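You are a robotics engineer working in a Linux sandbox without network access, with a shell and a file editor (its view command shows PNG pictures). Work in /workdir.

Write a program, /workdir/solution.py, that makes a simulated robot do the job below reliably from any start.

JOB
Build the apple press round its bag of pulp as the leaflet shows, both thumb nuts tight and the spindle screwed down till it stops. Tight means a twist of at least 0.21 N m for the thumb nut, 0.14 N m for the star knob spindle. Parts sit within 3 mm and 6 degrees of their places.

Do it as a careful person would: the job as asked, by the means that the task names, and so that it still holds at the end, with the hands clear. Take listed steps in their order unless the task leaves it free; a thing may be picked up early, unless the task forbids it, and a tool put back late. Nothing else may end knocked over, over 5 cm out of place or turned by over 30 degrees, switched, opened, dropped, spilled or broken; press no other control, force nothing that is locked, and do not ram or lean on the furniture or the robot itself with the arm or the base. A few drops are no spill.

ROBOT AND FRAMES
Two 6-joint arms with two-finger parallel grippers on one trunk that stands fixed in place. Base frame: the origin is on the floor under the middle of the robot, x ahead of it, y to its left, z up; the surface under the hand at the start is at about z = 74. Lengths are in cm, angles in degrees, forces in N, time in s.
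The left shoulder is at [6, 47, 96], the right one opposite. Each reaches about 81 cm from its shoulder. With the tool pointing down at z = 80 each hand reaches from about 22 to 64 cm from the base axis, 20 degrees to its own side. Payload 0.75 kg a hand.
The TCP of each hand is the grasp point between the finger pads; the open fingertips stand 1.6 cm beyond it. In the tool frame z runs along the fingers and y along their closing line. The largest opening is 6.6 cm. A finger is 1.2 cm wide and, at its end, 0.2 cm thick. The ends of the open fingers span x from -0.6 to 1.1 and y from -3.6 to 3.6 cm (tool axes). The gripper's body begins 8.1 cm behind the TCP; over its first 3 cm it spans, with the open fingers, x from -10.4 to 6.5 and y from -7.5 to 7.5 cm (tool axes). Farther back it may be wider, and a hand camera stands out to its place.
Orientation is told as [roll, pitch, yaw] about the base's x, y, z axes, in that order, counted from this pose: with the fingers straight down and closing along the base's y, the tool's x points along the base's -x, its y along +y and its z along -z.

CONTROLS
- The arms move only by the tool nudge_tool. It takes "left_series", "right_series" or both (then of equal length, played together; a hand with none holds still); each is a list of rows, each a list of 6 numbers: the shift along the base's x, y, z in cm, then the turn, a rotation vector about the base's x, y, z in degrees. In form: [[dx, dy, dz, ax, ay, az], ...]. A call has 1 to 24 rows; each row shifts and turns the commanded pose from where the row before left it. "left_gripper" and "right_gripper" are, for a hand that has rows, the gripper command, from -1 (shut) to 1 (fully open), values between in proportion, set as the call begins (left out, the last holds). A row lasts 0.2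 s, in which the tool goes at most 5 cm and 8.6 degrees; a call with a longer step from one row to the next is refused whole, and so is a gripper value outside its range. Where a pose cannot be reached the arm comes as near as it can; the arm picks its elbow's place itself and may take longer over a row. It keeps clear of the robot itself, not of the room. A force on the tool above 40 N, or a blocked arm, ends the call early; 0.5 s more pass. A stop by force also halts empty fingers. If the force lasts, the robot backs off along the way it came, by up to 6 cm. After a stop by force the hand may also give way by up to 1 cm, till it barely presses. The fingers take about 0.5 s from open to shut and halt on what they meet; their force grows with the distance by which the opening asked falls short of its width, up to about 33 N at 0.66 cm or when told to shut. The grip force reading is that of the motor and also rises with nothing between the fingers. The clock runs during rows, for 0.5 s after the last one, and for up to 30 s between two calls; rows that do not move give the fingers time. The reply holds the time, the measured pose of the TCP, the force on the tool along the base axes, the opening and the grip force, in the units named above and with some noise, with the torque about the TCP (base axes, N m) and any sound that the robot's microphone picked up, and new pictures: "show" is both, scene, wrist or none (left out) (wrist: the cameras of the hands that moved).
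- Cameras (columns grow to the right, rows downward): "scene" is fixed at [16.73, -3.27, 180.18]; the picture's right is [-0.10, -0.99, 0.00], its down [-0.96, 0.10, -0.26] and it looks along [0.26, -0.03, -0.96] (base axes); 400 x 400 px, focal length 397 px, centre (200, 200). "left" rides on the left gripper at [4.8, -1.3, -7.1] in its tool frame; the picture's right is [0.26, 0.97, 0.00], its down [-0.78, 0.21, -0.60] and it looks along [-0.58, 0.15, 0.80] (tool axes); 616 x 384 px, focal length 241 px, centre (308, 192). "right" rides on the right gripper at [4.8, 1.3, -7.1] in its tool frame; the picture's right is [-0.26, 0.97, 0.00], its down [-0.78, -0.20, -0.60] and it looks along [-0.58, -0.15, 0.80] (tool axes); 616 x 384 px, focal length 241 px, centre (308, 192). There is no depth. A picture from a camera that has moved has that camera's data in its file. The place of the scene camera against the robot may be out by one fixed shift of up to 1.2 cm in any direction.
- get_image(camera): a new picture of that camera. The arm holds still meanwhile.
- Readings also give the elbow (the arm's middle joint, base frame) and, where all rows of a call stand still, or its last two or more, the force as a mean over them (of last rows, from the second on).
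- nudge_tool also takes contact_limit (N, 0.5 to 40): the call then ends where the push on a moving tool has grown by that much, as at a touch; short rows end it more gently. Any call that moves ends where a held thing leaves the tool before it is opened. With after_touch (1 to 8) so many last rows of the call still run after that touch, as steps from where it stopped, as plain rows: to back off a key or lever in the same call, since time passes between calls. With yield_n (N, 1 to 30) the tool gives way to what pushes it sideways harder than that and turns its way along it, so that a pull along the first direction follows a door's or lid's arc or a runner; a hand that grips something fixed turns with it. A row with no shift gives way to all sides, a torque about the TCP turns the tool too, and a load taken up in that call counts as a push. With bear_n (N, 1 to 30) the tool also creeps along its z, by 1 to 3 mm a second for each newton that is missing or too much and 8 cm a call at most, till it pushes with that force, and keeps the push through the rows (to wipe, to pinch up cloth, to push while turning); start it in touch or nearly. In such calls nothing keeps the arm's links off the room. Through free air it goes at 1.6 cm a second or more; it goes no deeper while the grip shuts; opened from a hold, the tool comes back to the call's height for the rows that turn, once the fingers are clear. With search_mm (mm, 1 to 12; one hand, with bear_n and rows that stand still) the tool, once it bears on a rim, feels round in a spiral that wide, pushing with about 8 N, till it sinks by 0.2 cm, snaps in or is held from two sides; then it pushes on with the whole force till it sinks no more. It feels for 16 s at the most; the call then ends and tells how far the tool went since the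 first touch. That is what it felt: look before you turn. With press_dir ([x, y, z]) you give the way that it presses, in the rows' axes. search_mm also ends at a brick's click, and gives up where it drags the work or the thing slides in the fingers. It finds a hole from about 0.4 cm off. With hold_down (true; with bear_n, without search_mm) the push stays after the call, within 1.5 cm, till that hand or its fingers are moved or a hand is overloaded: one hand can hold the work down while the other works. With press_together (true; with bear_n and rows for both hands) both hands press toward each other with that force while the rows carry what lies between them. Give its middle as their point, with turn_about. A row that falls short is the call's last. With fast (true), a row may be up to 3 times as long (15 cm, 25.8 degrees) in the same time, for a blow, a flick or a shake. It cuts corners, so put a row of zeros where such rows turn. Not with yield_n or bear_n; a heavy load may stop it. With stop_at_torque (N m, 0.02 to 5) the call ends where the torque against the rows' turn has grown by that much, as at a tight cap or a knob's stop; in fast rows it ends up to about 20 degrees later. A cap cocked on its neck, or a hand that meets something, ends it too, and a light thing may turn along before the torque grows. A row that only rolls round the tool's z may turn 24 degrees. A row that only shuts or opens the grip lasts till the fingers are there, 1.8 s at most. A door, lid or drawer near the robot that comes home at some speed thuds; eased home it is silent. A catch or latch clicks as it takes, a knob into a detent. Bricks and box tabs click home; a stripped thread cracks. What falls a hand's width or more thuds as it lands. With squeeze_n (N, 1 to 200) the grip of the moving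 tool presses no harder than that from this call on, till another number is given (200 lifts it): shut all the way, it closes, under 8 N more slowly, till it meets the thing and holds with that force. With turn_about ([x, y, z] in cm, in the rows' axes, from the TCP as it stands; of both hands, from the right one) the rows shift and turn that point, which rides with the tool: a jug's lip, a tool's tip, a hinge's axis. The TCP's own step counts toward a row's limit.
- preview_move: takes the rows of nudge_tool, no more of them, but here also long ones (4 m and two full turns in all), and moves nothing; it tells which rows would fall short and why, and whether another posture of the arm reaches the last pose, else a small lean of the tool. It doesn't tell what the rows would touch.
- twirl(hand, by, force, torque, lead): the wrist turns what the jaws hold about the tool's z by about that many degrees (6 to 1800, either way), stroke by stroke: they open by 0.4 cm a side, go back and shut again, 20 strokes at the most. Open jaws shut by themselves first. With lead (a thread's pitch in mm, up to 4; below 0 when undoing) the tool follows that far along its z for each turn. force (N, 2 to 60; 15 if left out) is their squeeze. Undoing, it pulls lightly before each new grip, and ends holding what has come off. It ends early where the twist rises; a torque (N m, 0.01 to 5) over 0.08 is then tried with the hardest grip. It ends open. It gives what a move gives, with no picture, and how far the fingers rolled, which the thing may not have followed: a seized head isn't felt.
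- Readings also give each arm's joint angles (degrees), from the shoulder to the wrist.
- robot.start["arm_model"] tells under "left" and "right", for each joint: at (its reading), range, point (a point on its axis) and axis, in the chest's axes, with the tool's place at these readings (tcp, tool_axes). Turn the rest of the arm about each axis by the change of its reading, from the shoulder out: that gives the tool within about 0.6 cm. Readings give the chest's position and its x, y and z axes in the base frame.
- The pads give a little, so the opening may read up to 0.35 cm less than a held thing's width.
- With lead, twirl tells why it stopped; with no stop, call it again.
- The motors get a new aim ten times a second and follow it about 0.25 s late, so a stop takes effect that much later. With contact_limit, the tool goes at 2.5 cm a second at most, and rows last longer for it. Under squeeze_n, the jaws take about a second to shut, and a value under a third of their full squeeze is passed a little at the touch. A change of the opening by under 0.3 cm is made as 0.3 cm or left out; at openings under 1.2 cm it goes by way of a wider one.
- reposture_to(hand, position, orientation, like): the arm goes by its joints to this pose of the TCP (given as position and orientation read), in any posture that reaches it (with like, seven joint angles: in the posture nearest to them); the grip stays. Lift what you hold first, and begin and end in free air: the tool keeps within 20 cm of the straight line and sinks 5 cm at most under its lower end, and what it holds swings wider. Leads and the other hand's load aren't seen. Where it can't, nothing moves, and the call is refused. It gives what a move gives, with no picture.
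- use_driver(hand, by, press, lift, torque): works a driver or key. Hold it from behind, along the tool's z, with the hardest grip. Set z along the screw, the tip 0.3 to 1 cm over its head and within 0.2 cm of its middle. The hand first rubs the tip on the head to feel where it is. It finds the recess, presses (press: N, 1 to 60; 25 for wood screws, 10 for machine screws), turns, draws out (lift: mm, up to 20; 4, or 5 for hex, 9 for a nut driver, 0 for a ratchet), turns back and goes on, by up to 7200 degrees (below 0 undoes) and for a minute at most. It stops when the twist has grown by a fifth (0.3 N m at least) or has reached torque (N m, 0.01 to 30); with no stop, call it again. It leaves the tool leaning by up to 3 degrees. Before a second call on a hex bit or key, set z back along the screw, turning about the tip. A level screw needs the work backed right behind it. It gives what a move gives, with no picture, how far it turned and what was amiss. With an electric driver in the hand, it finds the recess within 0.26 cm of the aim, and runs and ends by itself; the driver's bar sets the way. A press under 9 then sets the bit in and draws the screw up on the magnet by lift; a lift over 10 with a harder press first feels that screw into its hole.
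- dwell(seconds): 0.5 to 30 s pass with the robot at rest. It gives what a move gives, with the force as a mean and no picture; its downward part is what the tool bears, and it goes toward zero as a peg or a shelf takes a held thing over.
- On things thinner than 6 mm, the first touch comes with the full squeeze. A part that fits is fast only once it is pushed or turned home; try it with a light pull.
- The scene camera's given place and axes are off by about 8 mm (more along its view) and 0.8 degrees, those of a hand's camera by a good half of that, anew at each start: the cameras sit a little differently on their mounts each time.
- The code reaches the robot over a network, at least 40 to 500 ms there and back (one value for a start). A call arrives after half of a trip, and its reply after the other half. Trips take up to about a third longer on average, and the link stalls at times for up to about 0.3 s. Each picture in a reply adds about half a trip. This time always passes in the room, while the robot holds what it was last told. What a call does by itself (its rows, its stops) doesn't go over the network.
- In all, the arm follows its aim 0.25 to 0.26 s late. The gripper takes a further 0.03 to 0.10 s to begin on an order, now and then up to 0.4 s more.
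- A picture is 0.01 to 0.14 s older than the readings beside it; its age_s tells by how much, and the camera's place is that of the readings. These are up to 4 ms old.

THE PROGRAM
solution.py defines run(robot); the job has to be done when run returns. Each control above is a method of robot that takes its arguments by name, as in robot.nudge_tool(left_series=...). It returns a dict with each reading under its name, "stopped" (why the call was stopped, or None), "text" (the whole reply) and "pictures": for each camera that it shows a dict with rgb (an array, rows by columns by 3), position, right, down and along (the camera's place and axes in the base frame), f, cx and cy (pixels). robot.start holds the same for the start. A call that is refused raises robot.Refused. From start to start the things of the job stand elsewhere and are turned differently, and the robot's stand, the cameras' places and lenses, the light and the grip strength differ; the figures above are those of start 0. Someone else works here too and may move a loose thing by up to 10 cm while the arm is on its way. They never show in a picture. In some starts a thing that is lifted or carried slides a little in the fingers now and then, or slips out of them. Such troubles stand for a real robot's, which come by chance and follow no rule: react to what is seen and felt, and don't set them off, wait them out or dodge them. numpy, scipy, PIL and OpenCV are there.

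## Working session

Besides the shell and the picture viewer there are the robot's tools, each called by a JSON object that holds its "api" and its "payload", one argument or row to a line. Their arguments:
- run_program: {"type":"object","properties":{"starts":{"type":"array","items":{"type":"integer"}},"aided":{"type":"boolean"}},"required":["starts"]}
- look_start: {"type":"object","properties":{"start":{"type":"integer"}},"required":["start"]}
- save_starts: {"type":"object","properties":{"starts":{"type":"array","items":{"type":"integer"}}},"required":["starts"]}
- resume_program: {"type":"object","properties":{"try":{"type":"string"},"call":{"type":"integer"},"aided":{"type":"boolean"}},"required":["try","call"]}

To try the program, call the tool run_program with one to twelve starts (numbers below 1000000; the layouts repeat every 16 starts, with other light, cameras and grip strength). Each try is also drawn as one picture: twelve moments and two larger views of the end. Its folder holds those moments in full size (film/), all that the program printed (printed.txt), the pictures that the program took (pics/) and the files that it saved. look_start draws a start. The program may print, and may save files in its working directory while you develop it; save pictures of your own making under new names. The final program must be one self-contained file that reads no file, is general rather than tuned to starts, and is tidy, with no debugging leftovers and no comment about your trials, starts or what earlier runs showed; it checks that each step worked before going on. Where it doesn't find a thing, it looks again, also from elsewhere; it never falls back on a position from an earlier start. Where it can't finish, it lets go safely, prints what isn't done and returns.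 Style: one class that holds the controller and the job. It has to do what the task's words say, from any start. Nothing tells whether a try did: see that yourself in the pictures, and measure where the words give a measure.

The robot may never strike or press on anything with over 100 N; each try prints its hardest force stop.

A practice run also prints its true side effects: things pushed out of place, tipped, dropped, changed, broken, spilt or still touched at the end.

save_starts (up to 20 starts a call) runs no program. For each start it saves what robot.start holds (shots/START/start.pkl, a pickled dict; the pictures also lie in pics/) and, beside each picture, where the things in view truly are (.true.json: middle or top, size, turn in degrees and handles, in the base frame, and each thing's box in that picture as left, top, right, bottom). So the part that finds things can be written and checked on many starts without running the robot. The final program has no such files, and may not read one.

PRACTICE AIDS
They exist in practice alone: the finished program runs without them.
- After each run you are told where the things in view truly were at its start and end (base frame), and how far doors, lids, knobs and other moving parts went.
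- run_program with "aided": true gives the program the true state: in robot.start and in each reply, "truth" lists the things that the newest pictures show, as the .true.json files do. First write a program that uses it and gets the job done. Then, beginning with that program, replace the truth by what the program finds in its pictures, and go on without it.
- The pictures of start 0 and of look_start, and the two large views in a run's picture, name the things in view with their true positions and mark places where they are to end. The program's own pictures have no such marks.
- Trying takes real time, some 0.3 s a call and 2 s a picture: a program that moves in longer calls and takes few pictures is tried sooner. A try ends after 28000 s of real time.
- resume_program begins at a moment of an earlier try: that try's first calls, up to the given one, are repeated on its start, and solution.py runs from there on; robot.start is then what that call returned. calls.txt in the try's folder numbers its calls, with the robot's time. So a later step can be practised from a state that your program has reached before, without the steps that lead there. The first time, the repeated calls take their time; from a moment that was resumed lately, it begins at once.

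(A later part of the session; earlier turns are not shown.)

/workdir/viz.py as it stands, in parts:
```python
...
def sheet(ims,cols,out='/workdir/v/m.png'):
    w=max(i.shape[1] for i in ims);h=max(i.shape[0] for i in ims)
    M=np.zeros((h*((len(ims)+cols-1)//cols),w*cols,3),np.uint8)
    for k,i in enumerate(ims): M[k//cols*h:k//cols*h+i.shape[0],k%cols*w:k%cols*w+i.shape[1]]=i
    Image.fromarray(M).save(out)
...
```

```bash
cd /workdir && cat src/e_ctl.py
```

```text
# ---------------------------------------------------------------- controller and job

class Trouble(Exception):
    """A step didn't work out."""


FINGER_SKIN = skin(FINGER[:1], 0.45), skin(FINGER[1:], 1.0)
HAND_CORNERS = np.vstack([solid.corners for solid in FINGER[:1] + PALM + camera_body("left")])
BACK_OFF, SPARE, LET_GO, HALT_PRICE = 3.5, 1.1, 0.6, 2.0
ARM_GAP = 2.5
DETOURS = (0, 4), (0, 8), (3, 7), (0, 13), (5, 12), (10, 4), (10, 16), (18, 12), (16, 24), (30, 0)
MISS_WEIGHTS = np.array([1, 1, 0.3, 0.07, 0.07, 0.07])
RELUCTANCE = np.array([0.08, 0.12, 0.09, 0.03, 0.03, 0.02])
SIGHT = unit(np.array([-0.27, 0.0, 1.0]))
CALIBRATION_DOUBT = np.array([1.5, 1.5, 1.5, 4, 4, 4] + [3] * 3 + [2] * 3 + [0.15] * 3 + [0.3] * 3)
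FIX_NOISE = np.diag(np.square([0.02] * 3 + [0.04] * 3))


class PressBuilder:
    def __init__(self, robot):
        self.robot = robot
        self.base = EYE
        self.fixed = fixtures()
        self.parts = []
        self.arms = {hand: Rec(
            aim=None, trim=np.zeros(6), calibration=np.zeros(18), fixes=[], synced=False,
            mount=camera_mount(hand), held=None, grip=None,
            palm=skin(PALM + camera_body(hand), 1.1)) for hand in SIDE}
        self.note_reply(robot.start)
        for arm in self.arms.values():
            arm.aim = arm.joints + sag(arm.joints)

    # -- readings and the arms' model

    def note_reply(self, reply):
        for hand, arm in self.arms.items():
            pose = shift(*reply[f"{hand}_position"])
            turn = Rotation.from_euler("xyz", reply[f"{hand}_orientation"], degrees=True)
            pose[:3, :3] = turn.as_matrix()
            arm.joints = unchain(hand, inv(shoulder(hand)) @ pose @ spin(Y, 180))
            arm.width = reply[f"{hand}_grip_width"]
            arm.force = np.array(reply[f"{hand}_contact_force"])
            arm.torque = np.array(reply[f"{hand}_ft_torque"])
        return reply

    def call(self, control, **arguments):
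        return self.note_reply(getattr(self.robot, control)(**arguments))

    def ends(self, hand, calibration=None):
        """The calibrated shoulder pose, joint offsets and tool offset."""
        c = self.arms[hand].calibration if calibration is None else calibration
        return self.base @ shoulder(hand) @ motion(c[6:12]), c[:6], motion(c[12:])

    def tool(self, hand, joints=None, calibration=None):
        """Where the tool truly is at these joint readings (by default, the newest)."""
        root, offsets, flange = self.ends(hand, calibration)
        joints = self.arms[hand].joints if joints is None else joints
        return root @ chain(hand, joints + offsets)[1] @ flange

    def joints_for(self, hand, tool):
        root, offsets, flange = self.ends(hand)
        return unchain(hand, inv(root) @ tool @ inv(flange)) - offsets

    def spine(self, hand, joints):
        """The elbow, the wrist and the back of the gripper."""
        root, offsets, _ = self.ends(hand)
        elbow, tool = [root @ pose for pose in chain(hand, joints + offsets)]
        return np.concatenate([elbow[..., None, :3, 3],
                               moved(tool, np.array([[0, 0, -20.0], [0, 0, -17.0]]))], -2)

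    def body(self, hand, joints=None, width=None):
        """The arm and its gripper as a shape."""
        arm = self.arms[hand]
        joints = arm.joints if joints is None else joints
        elbow, wrist, back = self.spine(hand, joints)
        gripper = mirrored(FINGER, arm.width if width is None else width) + PALM + camera_body(hand)
        return placed(gripper, self.tool(hand, joints)) + link(elbow, wrist) + link(wrist, back)

    # -- what stands where

    def pose_of(self, part):
        for hand, arm in self.arms.items():
            if arm.held is part:
                return self.tool(hand) @ arm.grip
        return part.pose

    def things(self, *leave_out):
        """The fixtures and every part whose place is known."""
        shape = list(self.fixed)
        for part in self.parts:
            if part.pose is not None and not any(part is other for other in leave_out):
                shape += placed(part.kind.shape, self.pose_of(part))
        return shape

    def clearance(self, hand, joints, obstacles, width=None, load=None, cap=2.0):
        """The least gap from the arm, and the points `load` that it carries, to the obstacles."""
        arm, joints = self.arms[hand], np.reshape(joints, (-1, 6))
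        sets = [(arm.palm, 0.6)] + ([] if load is None else [(load, 0.0)])
        for points, pad in zip(FINGER_SKIN, (0.0, 0.4)):
            one = points + (0, (arm.width if width is None else width) / 2, 0)
            sets.append((np.vstack([one, one * (1, -1, 1)]), pad))
        local = np.vstack([points for points, _ in sets])
        pads = np.concatenate([np.full(len(points), pad) for points, pad in sets])
        gaps = distance(obstacles, moved(self.tool(hand, joints), local).reshape(-1, 3), cap + 0.6)
        elbow, wrist, back = np.moveaxis(self.spine(hand, joints), 1, 0)
        axis = np.stack([back] + [wrist + (elbow - wrist) * k / 12 for k in range(13)], 1)
        links = distance(obstacles, axis.reshape(-1, 3), cap + LINK_RADIUS) - LINK_RADIUS
        return np.minimum((gaps.reshape(len(joints), -1) - pads).min(1),
                          links.reshape(len(joints), -1).min(1))

    def load_of(self, hand):
        arm = self.arms[hand]
        return None if arm.held is None else moved(arm.grip, arm.held.kind.skin)

    # -- moving

    def send(self, hand, aims, **options):
        """Runs the arm through these joint commands."""
        arm = self.arms[hand]
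        poses = chain(hand, np.vstack([arm.aim, aims]))[1]
        rows = []
        before = arm.joints  #dbg
        for row in step_between(poses[:-1], poses[1:]):
            count = int(max(norm(row[:3]) / 4.5, norm(row[3:]) / 8)) + 1
            rows += [(row / count).tolist()] * count
        for first in range(0, len(rows), 24):
            reply = self.call("nudge_tool", **{f"{hand}_series": rows[first:first + 24]}, **options)
            if reply["stopped"] or any("out of reach" in key for key in reply):
                arm.aim, arm.synced = arm.joints + sag(arm.joints) + arm.trim, False
                raise Trouble(f"the {hand} arm stopped short: {reply['stopped']}")
        rec("send", hand, arm.aim, np.array(aims), before, arm.joints, arm.trim, reply["clock"], arm.held is not None, arm.force)  #dbg
        arm.aim = np.array(aims[-1])

    def follow(self, hand, path):
        """Runs the arm on from path[0] through these readings, making up for sag and friction."""
        arm, way = self.arms[hand], np.diff(path, axis=0)
        idle = abs(way).max(0) < 0.12 * abs(way).max()
        push = np.clip(np.where(idle, (path[-1] - arm.joints) / 0.1, way / 0.02), -1, 1)
        self.send(hand, path[1:] + sag(path[1:]) + arm.trim + FRICTION * push)

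    def sync(self, hand):
        """Sets the commanded pose to a known one. The hand has to be in free air."""
        arm = self.arms[hand]
        aim = np.clip(arm.joints, JOINT_LOW, JOINT_HIGH) + sag(arm.joints)
        pose = shoulder(hand) @ chain(hand, aim)[1] @ spin(Y, 180)
        angles = Rotation.from_matrix(pose[:3, :3]).as_euler("xyz", degrees=True)
        arm.synced = True
        try:
            self.call("reposture_to", hand=hand, position=pose[:3, 3].tolist(),
                      orientation=angles.tolist(), like=np.insert(aim, 2, 0).tolist())
        except self.robot.Refused:
            return
        arm.aim, arm.trim = aim, np.zeros(6)

    def sweep(self, hand, start, end, step):
        """Joint readings from start to end, so that no point of the hand moves more than `step`."""
        lengths = abs(end - start) * (1.2, 1.2, 0.8, 0.4, 0.45, 0.2)
        count = int(norm(lengths) / step) + 1
        return start + (end - start) * np.arange(1, count + 1)[:, None] / count

    def route(self, hand, goal, margin=1.2):
        """Way points to these joint readings that keep clear of everything, or None."""
        arm = self.arms[hand]
        things, other, load = self.things(arm.held), self.body(OTHER[hand]), self.load_of(hand)

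        def gaps(joints):
            return np.array([self.clearance(hand, joints, things, load=load, cap=margin),
                             self.clearance(hand, joints, other, load=load, cap=margin + ARM_GAP) - ARM_GAP])

        ends = np.array([arm.joints, goal])
        tools, at_ends = self.tool(hand, ends), gaps(ends).clip(None, margin) - 0.15
        if at_ends[1, 1] < 0:
            return None

        def clear(start, end):
            path = self.sweep(hand, start, end, 1.5)
            away = cdist(self.tool(hand, path)[:, :3, 3], tools[:, :3, 3])
            need = np.minimum((at_ends[:, None] + 0.15 * away).min(2), margin - 0.1)
            return all((gaps(path[k::3]) >= need[:, k::3]).all() for k in range(min(3, len(path))))

        ways, chance = [[[end]] for end in ends], np.random.default_rng(0)
        if clear(*ends):
            return [goal]
        for turn in range(2 * len(DETOURS) + 160):
            own, far = ways[turn % 2], ways[1 - turn % 2]
            usual = turn < 2 * len(DETOURS)
            way = own[0 if usual else chance.integers(len(own))]
            tool = self.tool(hand, way[-1])
            back = unit((self.ends(hand)[0] - tool)[:3, 3] * (1, 1, 0))
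            draw, rise = DETOURS[turn // 2] if usual else chance.uniform(0, 2.5 * len(way), 2)
            step = back * draw + (0, 0, rise) + (not usual) * chance.normal(0, (4, 4, 0))
            joints = self.joints_for(hand, shift(*step) @ tool) if draw < 30 else self.rest(hand)
            if slack(joints) > -3 and clear(way[-1], joints):
                own.append(way + [joints])
                for end in far if usual else far[-3:]:
                    if clear(joints, end[-1]):
                        return (own[-1] + end[::-1])[::-1 if turn % 2 else 1][1:]
        return None

    def travel(self, hand, goal):
        """Takes the arm through free air to these joint readings."""
        arm = self.arms[hand]
        stops = self.route(hand, goal)
        if stops is None and norm(self.arms[OTHER[hand]].joints - self.rest(OTHER[hand])) > 5:
            way = self.route(OTHER[hand], self.rest(OTHER[hand]))
            self.run_through(OTHER[hand], way or [])
            stops = self.route(hand, goal)
        if stops is None:
            raise Trouble(f"no free way for the {hand} arm")
        self.run_through(hand, stops)
        self.sync(hand)

    def run_through(self, hand, stops):
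        arm = self.arms[hand]
        for stop in stops:
            count = len(self.sweep(hand, arm.joints, stop, 4.0 if arm.held is None else 2.5)) + 2
            eased = (1 - np.cos(np.linspace(0, np.pi, count + 1)))[:, None] / 2
            self.follow(hand, arm.joints + (stop - arm.joints) * eased)

    def rest(self, hand):
        return np.array([12.0, -25, 112, 0, 80, 0])

    def set_opening(self, hand, width, **options):
        command = np.interp(width, (0, 1.01, 2.11, 3.31, 4.99, OPEN), (-1, -0.7, -0.35, 0, 0.5, 1))
        self.call("nudge_tool", **{f"{hand}_series": [[0.0] * 6], f"{hand}_gripper": float(command)},
                  **options)

    # -- looking

    def picture(self, camera):
        return view_of(self.robot.get_image(camera=camera)["pictures"][camera])

    def snap(self, hand):
        """A picture from a hand's camera, posed by the arm's readings."""
        view = self.picture(hand)
        view.hand, view.width = hand, self.arms[hand].width
        view.joints = unchain(hand, inv(shoulder(hand)) @ view.pose @ inv(camera_mount(hand)))
        self.arms[hand].joints = view.joints
        view.other = self.arms[OTHER[hand]].joints, self.arms[OTHER[hand]].width
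        return self.posed(view)

    def posed(self, view, change=EYE):
        tool = inv(change) @ self.tool(view.hand, view.joints)
        view.pose = tool @ self.arms[view.hand].mount
        view.robot = placed(mirrored(FINGER, view.width), tool) + self.body(
            OTHER[view.hand], *view.other)
        return view

    def landmarks(self):
        """What serves to place a camera, and what merely hides it."""
        steady = [part for part in self.parts if part.steady]
        rest = [part for part in self.parts if not part.steady]
        return self.things(*rest), self.things(*steady)[len(self.fixed):]

    def fix(self, view, doubt, start=EYE, reaches=(2, 1.5, 1, 1)):
        """Places a camera by the edges of the fixtures."""
        marks, others = self.landmarks()
        fit = align(placed(marks, start), view.pose, [view], placed(others, start), doubt, reaches)
        fit.change = fit.change @ start
        return fit

    def learn(self, view, fit, doubt):
        """Adds a camera fix to the arm's calibration."""
        firm = fit.firmness + 1e-3 * np.eye(6)
        rest = np.linalg.solve(firm, fit.six / np.square(doubt)).clip(-0.5, 0.5)
        tool = inv(fit.change) @ view.pose @ inv(motion(rest))
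        weight = np.linalg.cholesky(inv(inv(firm) + FIX_NOISE)).T
        self.arms[view.hand].fixes.append((view.joints, tool, weight))

    def calibrate(self, hand, rounds):
        """Fits joint offsets and the poses of shoulder and tool to the camera fixes."""
        arm = self.arms[hand]
        joints, cameras, weights = [np.array(column) for column in zip(*arm.fixes)]

        def misses(calibration):
            six = six_of(inv(cameras) @ self.tool(hand, joints, calibration) @ arm.mount)
            return (weights @ six[..., None])[..., 0]

        for _ in range(rounds):
            miss = misses(arm.calibration)
            trust = 1 / np.sqrt(1 + (miss ** 2).mean(1, keepdims=True) / 4)
            rates = np.array([((misses(arm.calibration + 0.01 * way) - miss) * trust).ravel() / 0.01
                              for way in np.eye(18)])
            prior = 1 / CALIBRATION_DOUBT ** 2
            arm.calibration = arm.calibration - np.linalg.solve(
                rates @ rates.T + np.diag(prior),
                rates @ (miss * trust).ravel() + prior * arm.calibration)

    def look(self, *hands):
        """Pictures from the hands' cameras, placed as exactly as the fixtures in them allow."""
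        views, doubt = [self.snap(hand) for hand in hands], [0.08] * 3 + [0.12] * 3
        for view in views:
            fit = self.fix(view, doubt)
            log("  fix", view.hand, round(fit.share, 2), fit.count, fit.six)  #dbg
            if fit.share > 0.4 and fit.count > 60:
                self.learn(view, fit, doubt)
                self.posed(view, fit.change)
                self.calibrate(view.hand, 1)
        return views

    def sight_poses(self, hand, target, headings, tilts, ranges):
        """Tool poses from which the camera has the target in the free part of its picture."""
        heading, tilt, away = grid(headings, tilts, ranges).T
        to_target = np.asarray(target) - self.ends(hand)[0][:3, 3]
        poses = pointing(heading + np.degrees(np.arctan2(to_target[1], to_target[0])), tilt)
        reach = self.arms[hand].mount[:3, 3] + away[:, None] * SIGHT
        poses[:, :3, 3] = target - (poses[:, :3, :3] @ reach[..., None])[..., 0]
        return poses, np.c_[heading, tilt, away]

    def find_press(self):
        """Sets the press frame roughly, from the scene camera."""
        marks = self.landmarks()[0]
        for _ in range(3):
            view = self.picture("scene")
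            view.robot = self.body("left") + self.body("right")
            poses = search(marks, [shift(48, 0, TABLE_HEIGHT) @ spin(Z, a) for a in span(20, 2)],
                           grid(span(16, 0.4), span(24, 0.4), [0]), [view], [], 2, 4, 300)
            fits = [align(placed(marks, pose), pose, [view], [], [2] * 6) for pose in poses]
            fit, pose = max(zip(fits, poses), key=lambda pair: pair[0].share)
            if fit.share > 0.55:
                x, y, _, _, _, yaw = six_of(fit.change @ pose)
                self.base = inv(shift(x, y, TABLE_HEIGHT) @ spin(Z, yaw))
                self.fixed += placed(TRUNK, self.base)
                return
        raise Trouble("the press is not to be seen")

    def fit_mount(self, hand, views):
        """Finds how the camera sits on the gripper, from the fingers in its pictures."""
        mount = camera_mount(hand)
        own = [Rec(**{**vars(view), "pose": mount, "robot": [], "maps": {}}) for view in views]
        edges = finger_edges(views[0].width)
        starts = search(edges, [EYE], grid(*[span(1.3, 0.1)] * 3), own[:4], [], 2, 2, 60)
        fits = [align(placed(edges, start), mount, own, [], [0.5] * 3 + [0.1] * 3, (5, 4, 3, 2, 1, 1))
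                for start in starts]
        fit, start = max(zip(fits, starts), key=lambda pair: pair[0].share)
        self.arms[hand].mount = inv(fit.change @ start) @ mount

    def wide_fix(self, view):
        """Places a camera whose pose is only roughly known."""
        marks, doubt = self.landmarks()[0], [1.5] * 3 + [3] * 3
        fit = self.fix(view, doubt, reaches=(4, 3, 2, 1.5, 1, 1))
        if fit.share < 0.7:
            frame = view.pose
            starts = search(marks, frame @ spin(Z, span(10, 2)) @ inv(frame),
                            grid(span(6, 0.2), span(6, 0.2), span(1.5, 1.5)) @ frame[:3, :3].T,
                            [view], [], 2, 4)
            fits = [self.fix(view, doubt, start, (6, 4, 3, 2, 1.5, 1, 1)) for start in starts]
            fit = max(fits + [fit], key=lambda one: one.share)
        return fit, doubt

    def survey_views(self, hand, spots):
        """Pictures of these spots, each given with a heading and a tilt for the hand."""
        views = []
        for x, y, heading, tilt in spots:
            poses, how = self.sight_poses(hand, (x, y, 0), heading + span(30, 15), tilt + span(30, 5),
                                          (26, 30, 34))
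            joints = self.joints_for(hand, poses)
            front = moved(poses, PALM[1].corners)[..., X].max(1)
            good = (slack(joints) > 5) & (poses[:, Z, 3] > 22) & (front < 15)
            cost = norm((how - (heading, tilt, 26)) * (0.4, 1, 2), axis=1) + 1e3 * ~good
            for k in np.argsort(cost)[:8]:
                if good[k] and self.route(hand, joints[k], 2.0):
                    self.travel(hand, joints[k])
                    views.append(self.snap(hand))
                    break
        self.travel(hand, self.rest(hand))
        return views

    def survey(self):
        """Calibrates both arms on the fixtures. Returns the pictures, which cover the table."""
        views = []
        for hand, side in SIDE.items():
            spots = [(0, -4, 0, 20), (0, 0, 45, 35), (-2, 0, -45, 5), (-12, 0, 10, -5), (6, 8, -10, 40),
                     (-12, 18, 0, -10), (8, 20, -30, 10), (14, 30, 0, 25), (2, 32, 40, -10),
                     (-14, 38, 0, -10), (4, 45, -20, 5), (0, 12, 70, 45)]
            own = self.survey_views(hand, [(x, -side * y, side * a, b) for x, y, a, b in spots])
            self.fit_mount(hand, own)
            for least in (0.62, 0.55):
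                self.arms[hand].fixes = []
                for view in own:
                    fit, doubt = self.wide_fix(self.posed(view))
                    if fit.share > least and fit.count > 150:
                        self.learn(view, fit, doubt)
                        if least > 0.6:
                            self.calibrate(hand, 3)
                if len(self.arms[hand].fixes) < 5:
                    raise Trouble(f"the {hand} camera doesn't make out the press")
                self.calibrate(hand, 4)
            views += own
        return [self.posed(view) for view in views]

    def wake(self):
        """Opens the hands and draws them up and back to their resting places."""
        for hand, arm in self.arms.items():
            self.set_opening(hand, OPEN)
            high = shift(z=8) @ self.tool(hand)
            if self.tool(hand)[Z, 3] < TABLE_HEIGHT + 30 and slack(self.joints_for(hand, high)) > 0:
                self.run_through(hand, [self.joints_for(hand, high)])
            self.run_through(hand, [self.rest(hand)])
            self.sync(hand)
```

```bash
cd /workdir && cat src/f_fine.py src/g_hand.py
```

```text
    # -- fine moves

    def correction(self, hand, tool, point):
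        """The miss at a point of the tool, and a small change of the joints that takes it away."""
        now = self.arms[hand].joints
        joints = now + np.vstack([np.zeros(6), np.eye(6)])
        misses = step_between(self.tool(hand, joints) @ shift(*point), tool @ shift(*point))
        rates = (misses[0] - misses[1:]) * MISS_WEIGHTS
        home = np.nan_to_num(self.joints_for(hand, tool) - now) * RELUCTANCE ** 2 / 3
        change = np.linalg.solve(rates @ rates.T + np.diag(RELUCTANCE ** 2),
                                 rates @ (misses[0] * MISS_WEIGHTS) + home)
        return misses[0], change, norm(rates, axis=1) * abs(change)

    def steer(self, hand, tool, point=TIP, within=0.08, tries=4):
        """Brings a point of the tool to where this pose puts it. Returns the remaining miss."""
        arm = self.arms[hand]
        miss, change, effect = self.correction(hand, tool, point)
        for _ in range(tries):
            if norm(miss * MISS_WEIGHTS) < within:
                break
            goal, active = arm.joints + change, effect >= min(0.3 * within, effect.max())
            self.send(hand, [goal + sag(goal) + arm.trim + active * FRICTION * np.sign(change)])
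            miss, change, effect = self.correction(hand, tool, point)
            arm.trim = arm.trim + 0.4 * active * (goal - arm.joints).clip(-0.5, 0.5)
            rec("steer", hand, _, miss)  #dbg
        return miss[:3]

    def line(self, hand, start, end, step=0.7):
        """Joint readings along the straight way between two tool poses."""
        way = step_between(start, end)
        count = int(max(norm(way[:3]) / step, norm(way[3:]) / (6 * step))) + 1
        return self.joints_for(hand, stepped(start, way * np.linspace(0, 1, count + 1)[:, None]))

    def glide(self, hand, end, step=0.7, start=None, point=TIP):
        """Moves the tool straight to a pose. Returns by how much a point of it falls short."""
        path = self.line(hand, self.tool(hand) if start is None else start, end, step)
        if slack(path).min() < -6:
            raise Trouble(f"the {hand} arm doesn't reach")
        self.follow(hand, path)
        return ((end - self.tool(hand)) @ shift(*point))[:3, 3]

    # -- choosing a hold

    def reach_cost(self, hand, tools, rises):
        """How awkward these tool poses are, also when drawn back and when lifted."""
        joints = self.joints_for(hand, np.array(
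            [tools, tools @ shift(z=-BACK_OFF), shift(z=rises) @ tools]))
        room = slack(joints).min(0)
        low = moved(tools, HAND_CORNERS)[..., Z].min(-1)
        roll = abs(joints[0][..., [3, 5]]).sum(-1)
        stretch = (60 - joints[[0, 2]][..., 2].min(0)).clip(0, None)
        cost = 8 / (2 + room.clip(0, None)) + np.nan_to_num((roll / 200) ** 2 + stretch ** 2 / 200)
        return np.where((room > 1) & (low > 0.1), cost, np.inf)

    def room_cost(self, hand, tool, width, rise, obstacles):
        """How close the hand comes to other things at this pose, on the way there and above it."""
        poses = [tool @ shift(z=-back) for back in (0, BACK_OFF / 3, BACK_OFF)]
        poses += [shift(z=up) @ tool for up in np.arange(rise, 0, -1.5)]
        gap = self.clearance(hand, self.joints_for(hand, np.array(poses)), obstacles,
                             min(width, OPEN), cap=0.8).min()
        return np.inf if gap < 0.1 else 4 * max(0.8 - gap, 0) ** 2

    def plan(self, part, source, target):
        """The best way for one hand to take a part from one place to another, or None.

        Without a source, the part is in a hand already and keeps its hold.
        """
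        kind, obstacles, best, ends = part.kind, self.things(part), None, []
        hands = [hand for hand, arm in self.arms.items() if source or arm.held is part]
        ways = kind.holds if source else [
            Rec(pose=inv(self.arms[hands[0]].grip), width=self.arms[hands[0]].width + 0.1, price=0)]
        grips = np.array([hold.pose for hold in ways])[:, None]
        prices = np.array([hold.price for hold in ways])
        for one, spare in ((source, SPARE), (target, LET_GO))[source is None:]:
            drops = np.repeat(one.drops if one is target else [0], len(kind.turns))
            poses = one.pose @ np.resize(kind.turns, (len(drops), 4, 4))
            ends.append(Rec(poses=poses, drops=drops, rises=one.rise - drops, spare=spare,
                            tools=shift(z=drops) @ poses @ grips))
        for hand in hands:
            for end in ends:
                end.costs = self.reach_cost(hand, end.tools, end.rises) + end.drops
                end.checked = np.zeros(end.costs.shape, bool)
            for _ in range(500):
                totals = prices + sum(end.costs.min(1) for end in ends)
                k = totals.argmin()
                if totals[k] >= (np.inf if best is None else best.cost):
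                    break
                choice = [end.costs[k].argmin() for end in ends]
                fresh = [(end, j) for end, j in zip(ends, choice) if not end.checked[k, j]]
                if not fresh:
                    best = Rec(hand=hand, hold=ways[k], cost=totals[k], target=target,
                               start=ends[0].poses[choice[0]], goal=ends[-1].poses[choice[-1]],
                               drop=ends[-1].drops[choice[-1]])
                for end, j in fresh[-1:]:
                    end.checked[k, j] = True
                    end.costs[k, j] += self.room_cost(
                        hand, end.tools[k, j], ways[k].width + end.spare, end.rises[j], obstacles)
        return best

    def first_leg(self, part, target, halts):
        """The plan to start with: straight to the target, or to a halt for a new hold."""
        best = self.plan(part, part.place, target)
        for halt in halts:
            if best is not None and best.cost < 2 * HALT_PRICE:
                break
            last = self.plan(part, halt, target)
            first = last and self.plan(part, part.place, halt)
            if first and (best is None or first.cost + last.cost + HALT_PRICE < best.cost):
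                first.cost += last.cost + HALT_PRICE
                best = first
        return best

    # -- watching the work

    def watch(self, hand, part):
        """Puts the other hand's camera where it sees the held part across this hand's view."""
        other = OTHER[hand]
        arm, pose = self.arms[other], self.pose_of(part)
        points = moved(pose, part.kind.skin[::len(part.kind.skin) // 60 + 1])
        target = (points.mean(0) + pose[:3, 3]) / 2
        first = target - (self.tool(hand) @ self.arms[hand].mount)[:3, 3]
        obstacles = self.things() + self.body(hand)
        screens = self.things(part) + self.body(hand)
        tools = self.sight_poses(other, target, span(75, 15), np.arange(-10, 80, 10), (21, 25, 30, 36, 44))[0]
        tools = np.concatenate([self.tool(other)[None], tools])
        joints, rays = self.joints_for(other, tools), target - (tools @ arm.mount)[:, :3, 3]
        costs = (norm(rays, axis=1) / 10 + 4 * abs(unit(rays) @ unit(first)) ** 2
                 + 6 * (unit(rays)[:, Z] + 0.5) ** 2 + 1e3 * (slack(joints) < 4))
        costs[0] += 1e3 * (angle_between(rays[0], tools[0, :3, :3] @ SIGHT) > 18) - 0.5
        best = Rec(cost=100, index=None)
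        for k in np.argsort(costs)[:120]:
            if costs[k] >= best.cost:
                break
            cost = costs[k] + 4 * hidden(screens, target - rays[k], points).mean()
            if cost < best.cost and self.clearance(other, joints[k], obstacles, cap=4.5)[0] > 4:
                best = Rec(cost=cost, index=k)
        log("watch", best, None if best.index is None else (rays[best.index], unit(rays[best.index]) @ unit(first)))  #dbg
        if best.index and self.route(other, joints[best.index]):
            self.travel(other, joints[best.index])

    def match(self, part, views, frame, doubt, turns, shifts):
        """Fits a part to the views, from its supposed pose and the best of these changes to it."""
        pose, others, shape = self.pose_of(part), self.things(part), part.kind.shape
        starts = search(shape, frame @ turns @ inv(frame) @ pose, shifts @ frame[:3, :3].T, views, others,
                        1, 4)
        fits = []
        for start in [pose] + starts:
            fit = align(placed(shape, start), start @ inv(pose) @ frame, views, others, doubt,
                        (2, 1.5, 1, 1, 1))
            fit.pose = fit.change @ start
            fits.append(fit)
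        return max(fits, key=lambda fit: fit.share + 0.02 * (fit is fits[0]))

    def measure_grip(self, hand):
        """Finds how the held part sits in the fingers, with both hands' cameras."""
        arm = self.arms[hand]
        views = self.look(OTHER[hand], hand)
        frame = self.tool(hand) @ shift(*TIP) @ shift(z=-0.6)
        fit = self.match(arm.held, views, frame, [0.2, 0.15, 0.2, 3, 4, 3], spin(Y, span(12, 2)),
                         grid(span(0.8, 0.1), span(0.2, 0.1), span(0.8, 0.1)))
        log("grip", six_of(inv(frame) @ fit.pose @ inv(self.pose_of(arm.held)) @ frame), round(fit.share, 2), fit.count)  #dbg
        arm.grip = inv(self.tool(hand)) @ fit.pose
        show(self, views, arm.held)  #dbg
        return fit

    def check_part(self, part, hands, doubt=(0.15, 0.15, 0.05, 1.5, 1.5, 2)):
        """Measures a part that stands free."""
        views = self.look(*hands)
        fit = self.match(part, views, shift(*part.pose[:3, 3]), doubt, [EYE],
                         grid(span(0.6, 0.1), span(0.6, 0.1), [0]))
        log("part", step_between(part.pose, fit.pose), round(fit.share, 2), fit.count)  #dbg
        part.pose = fit.pose
        show(self, views, part)  #dbg
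        return fit

    # -- taking and placing

    def fetch(self, part, plan):
        """Takes hold of a part and lifts it."""
        hand, arm, hold = plan.hand, self.arms[plan.hand], plan.hold
        part.pose = plan.start
        self.set_opening(hand, min(hold.width + SPARE, OPEN))
        self.travel(hand, self.joints_for(hand, part.pose @ hold.pose @ shift(z=-BACK_OFF)))
        part.steady = False
        self.check_part(part, [hand], (0.15, 0.15, 0.03, 1, 1, 1))
        tool = part.pose @ hold.pose
        self.steer(hand, tool @ shift(z=-2.5), within=0.1)
        short = self.glide(hand, tool)
        miss = self.steer(hand, tool, within=0.08, tries=3)
        self.set_opening(hand, 0)
        log("at", short, miss, "shut", arm.width, hold.width, (self.tool(hand) - tool)[:3, 3])  #dbg
        arm.held, arm.grip = part, inv(self.tool(hand)) @ part.pose
        short = self.glide(hand, shift(z=part.place.rise) @ tool, 0.5)
        log("lift", short, arm.width, arm.force)  #dbg

    def carrying(self, plan, height):
        """The tool pose that has the held part this high over its goal."""
        return shift(z=height) @ plan.goal @ inv(self.arms[plan.hand].grip)

    def peck(self, plan):
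        """Lowers the held part into its seat, aiming anew where it lands on the rim."""
        hand, entry, foot = plan.hand, plan.target.entry, self.arms[plan.hand].grip[:3, 3]
        above, inside = [self.carrying(plan, h) for h in (entry + 0.5, max(entry - 0.7, plan.drop))]
        lead = np.zeros(3)
        self.steer(hand, above, foot)
        for _ in range(4):
            short = self.glide(hand, shift(*lead) @ inside, 0.3, shift(*lead) @ above, foot) - lead
            log("enter", lead, short, self.arms[hand].force)  #dbg
            if short[Z] > -0.3:
                return True
            lead += 0.6 * short * (1, 1, 0)
            self.glide(hand, shift(*lead) @ above)
        return False

    def seat(self, plan):
        """Takes a part that has entered its seat all the way down. Tells whether it is there."""
        hand, arm = plan.hand, self.arms[plan.hand]
        for press in (0.05, 0.25):
            height = (self.pose_of(arm.held) - plan.goal)[Z, 3]
            if height > plan.drop + 0.1:
                self.glide(hand, self.carrying(plan, plan.drop - press), 0.5, self.carrying(plan, height))
            self.measure_grip(hand)
            miss = (self.pose_of(arm.held) - plan.goal)[:3, 3]
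            log("seat", miss, arm.force)  #dbg
            if miss[Z] < plan.drop + 0.22:
                return norm(miss[:2]) < 0.3
        return False

    def deliver(self, plan):
        """Brings the held part into its place."""
        hand, arm, entry = plan.hand, self.arms[plan.hand], plan.target.entry
        self.travel(hand, self.joints_for(hand, self.carrying(plan, plan.target.rise)))
        self.watch(hand, arm.held)
        for _ in range(4):
            self.steer(hand, self.carrying(plan, entry + 0.8), arm.grip[:3, 3], 0.2)
            self.measure_grip(hand)
            if self.peck(plan) and self.seat(plan):
                return
            self.glide(hand, self.carrying(plan, plan.target.rise), 0.5)
            self.sync(hand)
        raise Trouble(f"the {arm.held.kind.name} doesn't go in")

    def release(self, plan):
        """Lets go of the part, draws back and looks at it."""
        hand, arm = plan.hand, self.arms[plan.hand]
        part, tool = arm.held, self.tool(hand)
        part.pose, part.place, arm.held = plan.goal, plan.target, None
        self.set_opening(hand, min(plan.hold.width + LET_GO, OPEN))
        self.glide(hand, tool @ shift(z=-BACK_OFF))
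        self.check_part(part, [OTHER[hand], hand], (0.15, 0.15, 0.15, 2, 2, 2))

    def move(self, part, plan):
        log("MOVE", part.kind.name, ps(plan))  #dbg
        self.fetch(part, plan)
        self.deliver(plan)
        self.release(plan)
```

```bash
cd /workdir && cat solution.py devrun.py exp1.py build.sh lg sv.py viz.py
```

```text
import sys; sys.path.insert(0,'/workdir')
from exp1 import *
@guard
def run(robot):
    b=restore(robot,'/workdir/runs/030_start0/near.ck')
    NUT.holds=holds(2.95,[0],[30],[1.15],.5)
    p=b.parts[16]; h='left'; arm=b.arms[h]
    R=arcs(b,h,p,p.pose,NUT.holds); A=R.A; ax=np.array([0,POST_Y,19.]); z=16.95
    def tools(A,z): return shift(0,POST_Y,z)@spin(Z,A)@R.hold.pose
    def path(A,z): return b.joints_for(h,tools(A,z))
    def state(): return '%.2f'%arm.width,six_of(b.tool(h)@inv(R.hold.pose)),arm.force,'%.3f'%twist(b,h,ax),arm.torque
    for k in range(5):
        b.sync(h); log('steer',b.steer(h,tools(A[0],z),within=.12))
        b.check_part(p,['right',h],(.1,.1,.2,2,2,.1)); z=p.pose[2,3]; log('NUT',k,z)
        b.set_opening(h,0,squeeze_n=15); top=0; log('shut',*state())
        for i in range(0,len(A)-1,2):
            b.follow(h,path(A[i:i+3],z)); log(A[i:i+3][-1],*state()); top=max(top,twist(b,h,ax))
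            if top>.6: break
        b.set_opening(h,4.3)
        if top>.3: break
        b.follow(h,path(A[::-1],z))
    b.glide(h,b.tool(h)@shift(z=-3.5)); b.check_part(p,['right',h],(.1,.1,.2,2,2,.1)); log(p.pose[2,3])
    checkpoint(b,'tight')
"""Development harness: logging, picture store, checkpoints."""
import pickle, time, sys, os, traceback
from viz import *
import press
def log(*a):
    with open('log.txt','a') as f: print(*a,file=f)
def slim(v): return Rec(**{**vars(v),'rgb':v.rgb.astype(np.uint8),'tone':None,'maps':{}})
def fat(v):
    w=view_of(dict(rgb=v.rgb,position=[0,0,0],right=[1,0,0],down=[0,1,0],along=[0,0,1],f=v.f,cx=0,cy=0)); v.rgb=w.rgb; v.tone=w.tone; return v
COUNT=[0,0]
def show(b,views,part,pose=None):
    pose=b.pose_of(part) if pose is None else pose; COUNT[1]+=1
    os.makedirs('s',exist_ok=True)
    pickle.dump(dict(views=[slim(v) for v in views],kind=part.kind.name,pose=pose,others=b.things(part)[len(b.fixed):],tools={h:b.tool(h) for h in b.arms}),open('s/%03d.pkl'%COUNT[1],'wb'))
    log('  [s%d call %d]'%(COUNT[1],COUNT[0]))
press.log=log; press.show=show
class Proxy:
    def __init__(s,robot,base=0): s.r=robot; s.start=robot.start; s.Refused=robot.Refused; COUNT[0]=base; s.last=None
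    def __getattr__(s,name):
        f=getattr(s.r,name)
        def g(**k):
            COUNT[0]+=1; r=f(**k); s.last=r if 'clock' in r else s.last
            odd={k2:v for k2,v in r.items() if k2 not in KNOWN and not k2.startswith(('left_','right_','left joints allow','right joints allow'))}
            if r.get('stopped') or odd: log('  !',COUNT[0],name,r.get('stopped'),odd)
            return r
        return g
KNOWN={'stopped','text','clock','chest position','chest axes','pictures','arm_model','truth','taken'}
def checkpoint(b,name):
    st={k:v for k,v in vars(b).items() if k!='robot'}
    st['parts']=[Rec(**{**vars(p),'kind':p.kind.name}) for p in b.parts]
    st['arms']={h:Rec(**{**vars(a),'held':None if a.held is None else [p is a.held for p in b.parts].index(True)}) for h,a in b.arms.items()}
    if 'views' in st: st['views']=[slim(v) for v in st['views']]
    pickle.dump((COUNT[0],st),open(name+'.ck','wb')); log('CHECKPOINT',name,COUNT[0],'cpu',round(time.process_time()),'clock',b.robot.last['clock'])
def restore(robot,path,cls=None):
    n,st=pickle.load(open(path,'rb')); b=(cls or PressBuilder).__new__(cls or PressBuilder); vars(b).update(st); b.fixed=fixtures()+placed(TRUNK,b.base)
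    for p in b.parts: p.kind=getattr(press,p.kind.upper())
    for a in b.arms.values(): a.held=None if a.held is None else b.parts[a.held]
    if 'views' in st: b.views=[fat(v) for v in b.views]
    if robot: b.robot=Proxy(robot,n); b.note_reply(robot.start)
    return b
def guard(f):
    def run(robot):
        t=time.time()
        try: f(robot)
        except Exception: log(traceback.format_exc()[-1500:])
        log('END calls',COUNT[0],'wall',round(time.time()-t),'cpu',round(time.process_time()))
    return run
def ps(p):
    if p is None: return 'none'
    z=p.hold.pose[:3,2]
    return '%s w%.2f h%.2f t%d cost %.1f drop %.2f %s->%s'%(p.hand,p.hold.width,p.hold.pose[2,3],angle_between(z,np.array([0,0,-1.])),p.cost,p.drop,p.start[:3,3].round(1),p.goal[:3,3].round(1))
press.ps=ps
def rec(*a):
    with open('rec.pkl','ab') as f: pickle.dump(a,f)
def recs(d):
    out=[]
    with open(d+'/rec.pkl','rb') as f:
        while True:
            try: out.append(pickle.load(f))
            except EOFError: return out
press.rec=rec
from devrun import *
def arcs(b,hand,part,pose,holds):
    A=np.arange(180,-180,-6.); best=None; things=b.things(part)+b.body(OTHER[hand])
    for hold in holds:
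        J=b.joints_for(hand,shift(*pose[:3,3])@spin(Z,A)@hold.pose); ok=(slack(J)>3)&(J[:,2]>42)
        if ok.any(): ok[ok]=b.clearance(hand,J[ok],things,hold.width+1.2,cap=.5)>.15
        ok[1:]&=abs(np.diff(J,axis=0)).max(1)<25
        run=0
        for i in range(len(A)):
            run=run+1 if ok[i] else 0
            if run>1 and (best is None or run*6-20*hold.price>best.v): best=Rec(v=run*6-20*hold.price,hold=hold,A=A[i-run+1:i+1])
    return best
def twist(b,hand,p):
    arm=b.arms[hand]; return (arm.torque+np.cross(b.tool(hand)[:3,3]-p,arm.force)/100)[2]
def heading(T): return np.degrees(np.arctan2(T[1,1],T[0,1]))-90
#!/bin/bash
cd /workdir && cat src/[a-z]_*.py > press.py
#!/bin/bash
d=$(ls -d /workdir/runs/* | tail -1); echo $d; tail -n ${1:-70} $d/log.txt | cut -c1-${2:-220}
"""sv.py RUN n1 n2 ... : shows stored fits"""
from devrun import *
import glob
d=glob.glob('/workdir/runs/%s*'%sys.argv[1])[0]; ims=[]; raw='-r' in sys.argv; wide='-w' in sys.argv
for n in [a for a in sys.argv[2:] if a[0]!='-']:
    D=pickle.load(open(d+'/s/%03d.pkl'%int(n),'rb')); K=getattr(press,D['kind'].upper()); S=placed(K.shape,D['pose']); P=moved(D['pose'],K.skin); c=(P.max(0)+P.min(0))/2; r=norm(P-c,axis=1).max()*1.25+.8
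    for v in D['views']:
        v=fat(v)
        if wide: ims.append(draw(v,None if raw else S+fixtures(),D['others'],sc=1.4,text=n+v.hand))
        else: ims.append(draw(v,None if raw else S,fixtures()+D['others'],sc=min(8,200/(r*241/norm(v.pose[:3,3]-c))),crop=(c,200),text=n+v.hand))
sheet(ims,min(len(ims),2 if wide else 4))
import numpy as np, cv2, pickle
from PIL import Image
from press import *
np.set_printoptions(precision=2,suppress=True,linewidth=190)
def draw(view,shape=None,others=[],sc=2,crop=None,pts=None,text=''):
    im=cv2.resize(view.rgb.clip(0,255).astype(np.uint8),None,fx=sc,fy=sc,interpolation=cv2.INTER_CUBIC)
    def dot(p,col):
        if np.all(np.abs(p)<3000): cv2.circle(im,(int(((p[0]+.5)*sc-.5)*16),int(((p[1]+.5)*sc-.5)*16)),16,col,-1,cv2.LINE_AA,4)
    if shape:
        e=seen_edges(view,shape,others)
        if len(e):
            uv,n=edge_normals(view,e); o,c=nearest_edge(view,uv,n,1)
            for p,a,b in zip(uv,o,c): dot(p,(0,255,0) if b>0 and abs(a)<.9 else (0,80,255))
    if pts is not None:
        for p in project(view,np.array(pts,float)): dot(p,(255,0,255))
    if crop is not None:
        c=project(view,np.array(crop[0],float)[None])[0]*sc; r=int(crop[1])
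        im=cv2.warpAffine(im,np.float32([[1,0,r-int(c[0])],[0,1,r-int(c[1])]]),(2*r,2*r))
    if view.rgb.shape[1]>400: im=im[::-1,::-1]
    im=np.ascontiguousarray(im)
    if text: cv2.putText(im,text,(3,14),0,.5,(255,255,0),1,cv2.LINE_AA)
    return im
def sheet(ims,cols,out='/workdir/v/m.png'):
    w=max(i.shape[1] for i in ims);h=max(i.shape[0] for i in ims)
    M=np.zeros((h*((len(ims)+cols-1)//cols),w*cols,3),np.uint8)
    for k,i in enumerate(ims): M[k//cols*h:k//cols*h+i.shape[0],k%cols*w:k%cols*w+i.shape[1]]=i
    Image.fromarray(M).save(out)
OFF={**{k:(0,0) for k in(0,3,7,8,15)},1:(0,10),6:(0,10),**{k:(5,0) for k in(2,5,12,13)},**{k:(5,5) for k in(4,10,11,14)},9:(-5,-5)}
def origin(start): o=OFF[start%16]; return shift(48+o[0],-8+o[1],74)
```

```bash
cd /workdir && ls runs runs/031* runs/014* shots/0 shots/0/pics 2>/dev/null | head -120; cat shots/0/pics/*scene*.true.json | head -c 2500
```

```text
runs:
002_start1
003_start0
004_start0
005_start0
006_start0
007_start0
007_start4
008_start0
009_start0
010_start0
011_start0
012_start0
013_start0
014_start0
015_start0
016_start0
017_start0
018_start0
019_start0
020_start0
021_start0
022_start0
023_start0
024_start0
025_start0
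026_start0
027_start0
028_start0
029_start0
030_start0
031_start0

runs/014_start0:
calls.txt
film
film.png
log.txt
pics
printed.txt
s
solution.py
survey.ck

runs/031_start0:
calls.txt
film
film.png
log.txt
pics
printed.txt
rec.pkl
s
solution.py
tight.ck

shots/0:
pics
start.pkl

shots/0/pics:
000_left.json
000_left.png
000_left.true.json
000_right.json
000_right.png
000_right.true.json
000_scene.json
000_scene.png
000_scene.true.json
{"time_s": 0.0, "things": [{"name": "stave", "centre": [56.5, 26.0, 79.1], "size": [2.4, 1.0, 8.5], "yaw": -90.0, "tilt": 0, "foot_top_z": [74.9, 83.4], "box": [79, 161, 96, 174]}, {"name": "stave", "centre": [56.5, 20.2, 79.1], "size": [2.4, 1.0, 8.5], "yaw": -90.0, "tilt": 0, "foot_top_z": [74.9, 83.4], "box": [102, 159, 117, 173]}, {"name": "stave", "centre": [56.5, 14.4, 79.1], "size": [2.4, 1.0, 8.5], "yaw": -90.0, "tilt": 0, "foot_top_z": [74.9, 83.4], "box": [124, 157, 138, 171]}, {"name": "stave", "centre": [56.5, 8.6, 79.1], "size": [2.4, 1.0, 8.5], "yaw": -90.0, "tilt": 0, "foot_top_z": [74.9, 83.4], "box": [146, 154, 159, 169]}, {"name": "stave", "centre": [48.0, 26.0, 79.1], "size": [2.4, 1.0, 8.5], "yaw": -90.0, "tilt": 0, "foot_top_z": [74.9, 83.4], "box": [80, 192, 97, 204]}, {"name": "stave", "centre": [48.0, 20.2, 79.1], "size": [2.4, 1.0, 8.5], "yaw": -90.0, "tilt": 0, "foot_top_z": [74.9, 83.4], "box": [103, 190, 118, 202]}, {"name": "stave", "centre": [48.0, 14.4, 79.1], "size": [2.4, 1.0, 8.5], "yaw": -90.0, "tilt": 0, "foot_top_z": [74.9, 83.4], "box": [125, 188, 140, 200]}, {"name": "stave", "centre": [48.0, 8.6, 79.1], "size": [2.4, 1.0, 8.5], "yaw": -90.0, "tilt": 0, "foot_top_z": [74.9, 83.4], "box": [148, 185, 161, 198]}, {"name": "stave", "centre": [39.5, 26.0, 79.1], "size": [2.4, 1.0, 8.5], "yaw": -90.0, "tilt":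 0, "foot_top_z": [74.9, 83.4], "box": [80, 225, 98, 235]}, {"name": "stave", "centre": [39.5, 20.2, 79.1], "size": [2.4, 1.0, 8.5], "yaw": -90.0, "tilt": 0, "foot_top_z": [74.9, 83.4], "box": [104, 222, 120, 233]}, {"name": "steel hoop", "centre": [32.5, -29.8, 75.8], "size": [12.8, 12.8, 1.8], "yaw": 12.0, "tilt": 0, "foot_top_z": [74.9, 76.6], "box": [282, 214, 332, 264]}, {"name": "apple pulp bag", "centre": [41.0, -44.1, 78.9], "size": [8.4, 8.4, 8.0], "yaw": -95.0, "tilt": 0, "foot_top_z": [74.9, 82.9], "box": [337, 183, 375, 218]}, {"name": "pressing plate", "centre": [50.5, -27.0, 76.8], "size": [8.3, 8.3, 3.8], "yaw": -90.0, "tilt": 0, "foot_top_z": [74.9, 78.7], "box": [269, 160, 301, 191]}, {"name": "cross beam", "centre": [58.5, -34.0, 76.9], "size": [22.6, 3.2, 1.6], "yaw": -90.0, "tilt": 0, "foot_top_z": [76.1, 77.7], "box": [265, 134, 348, 154]}, {"name": "black sleeve", "centre": [31.5, 12.4, 76.7], "size": [1.7, 1.7, 3.6], "yaw": 36.0, "tilt": 0, "foot_top_z": [74.9, 78.5], "box": [141, 253, 150, 262]}, {"name": "black sleeve", "centre": [27.7, -2.3, 74.8], "size": [1.7, 1.7, 3.6], "yaw": -91.0, "tilt":
```

View /workdir/start0/pics/000_scene.png

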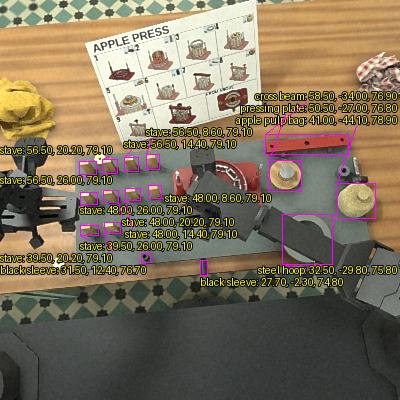

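```bash
cd /workdir && python -c "
from viz import *
ims=[np.array(Image.open('shots/%d/pics/000_scene.png'%k).convert('RGB'))[:320] for k in range(16)]
sheet(ims,4)
"
```

```text
(no output)
```

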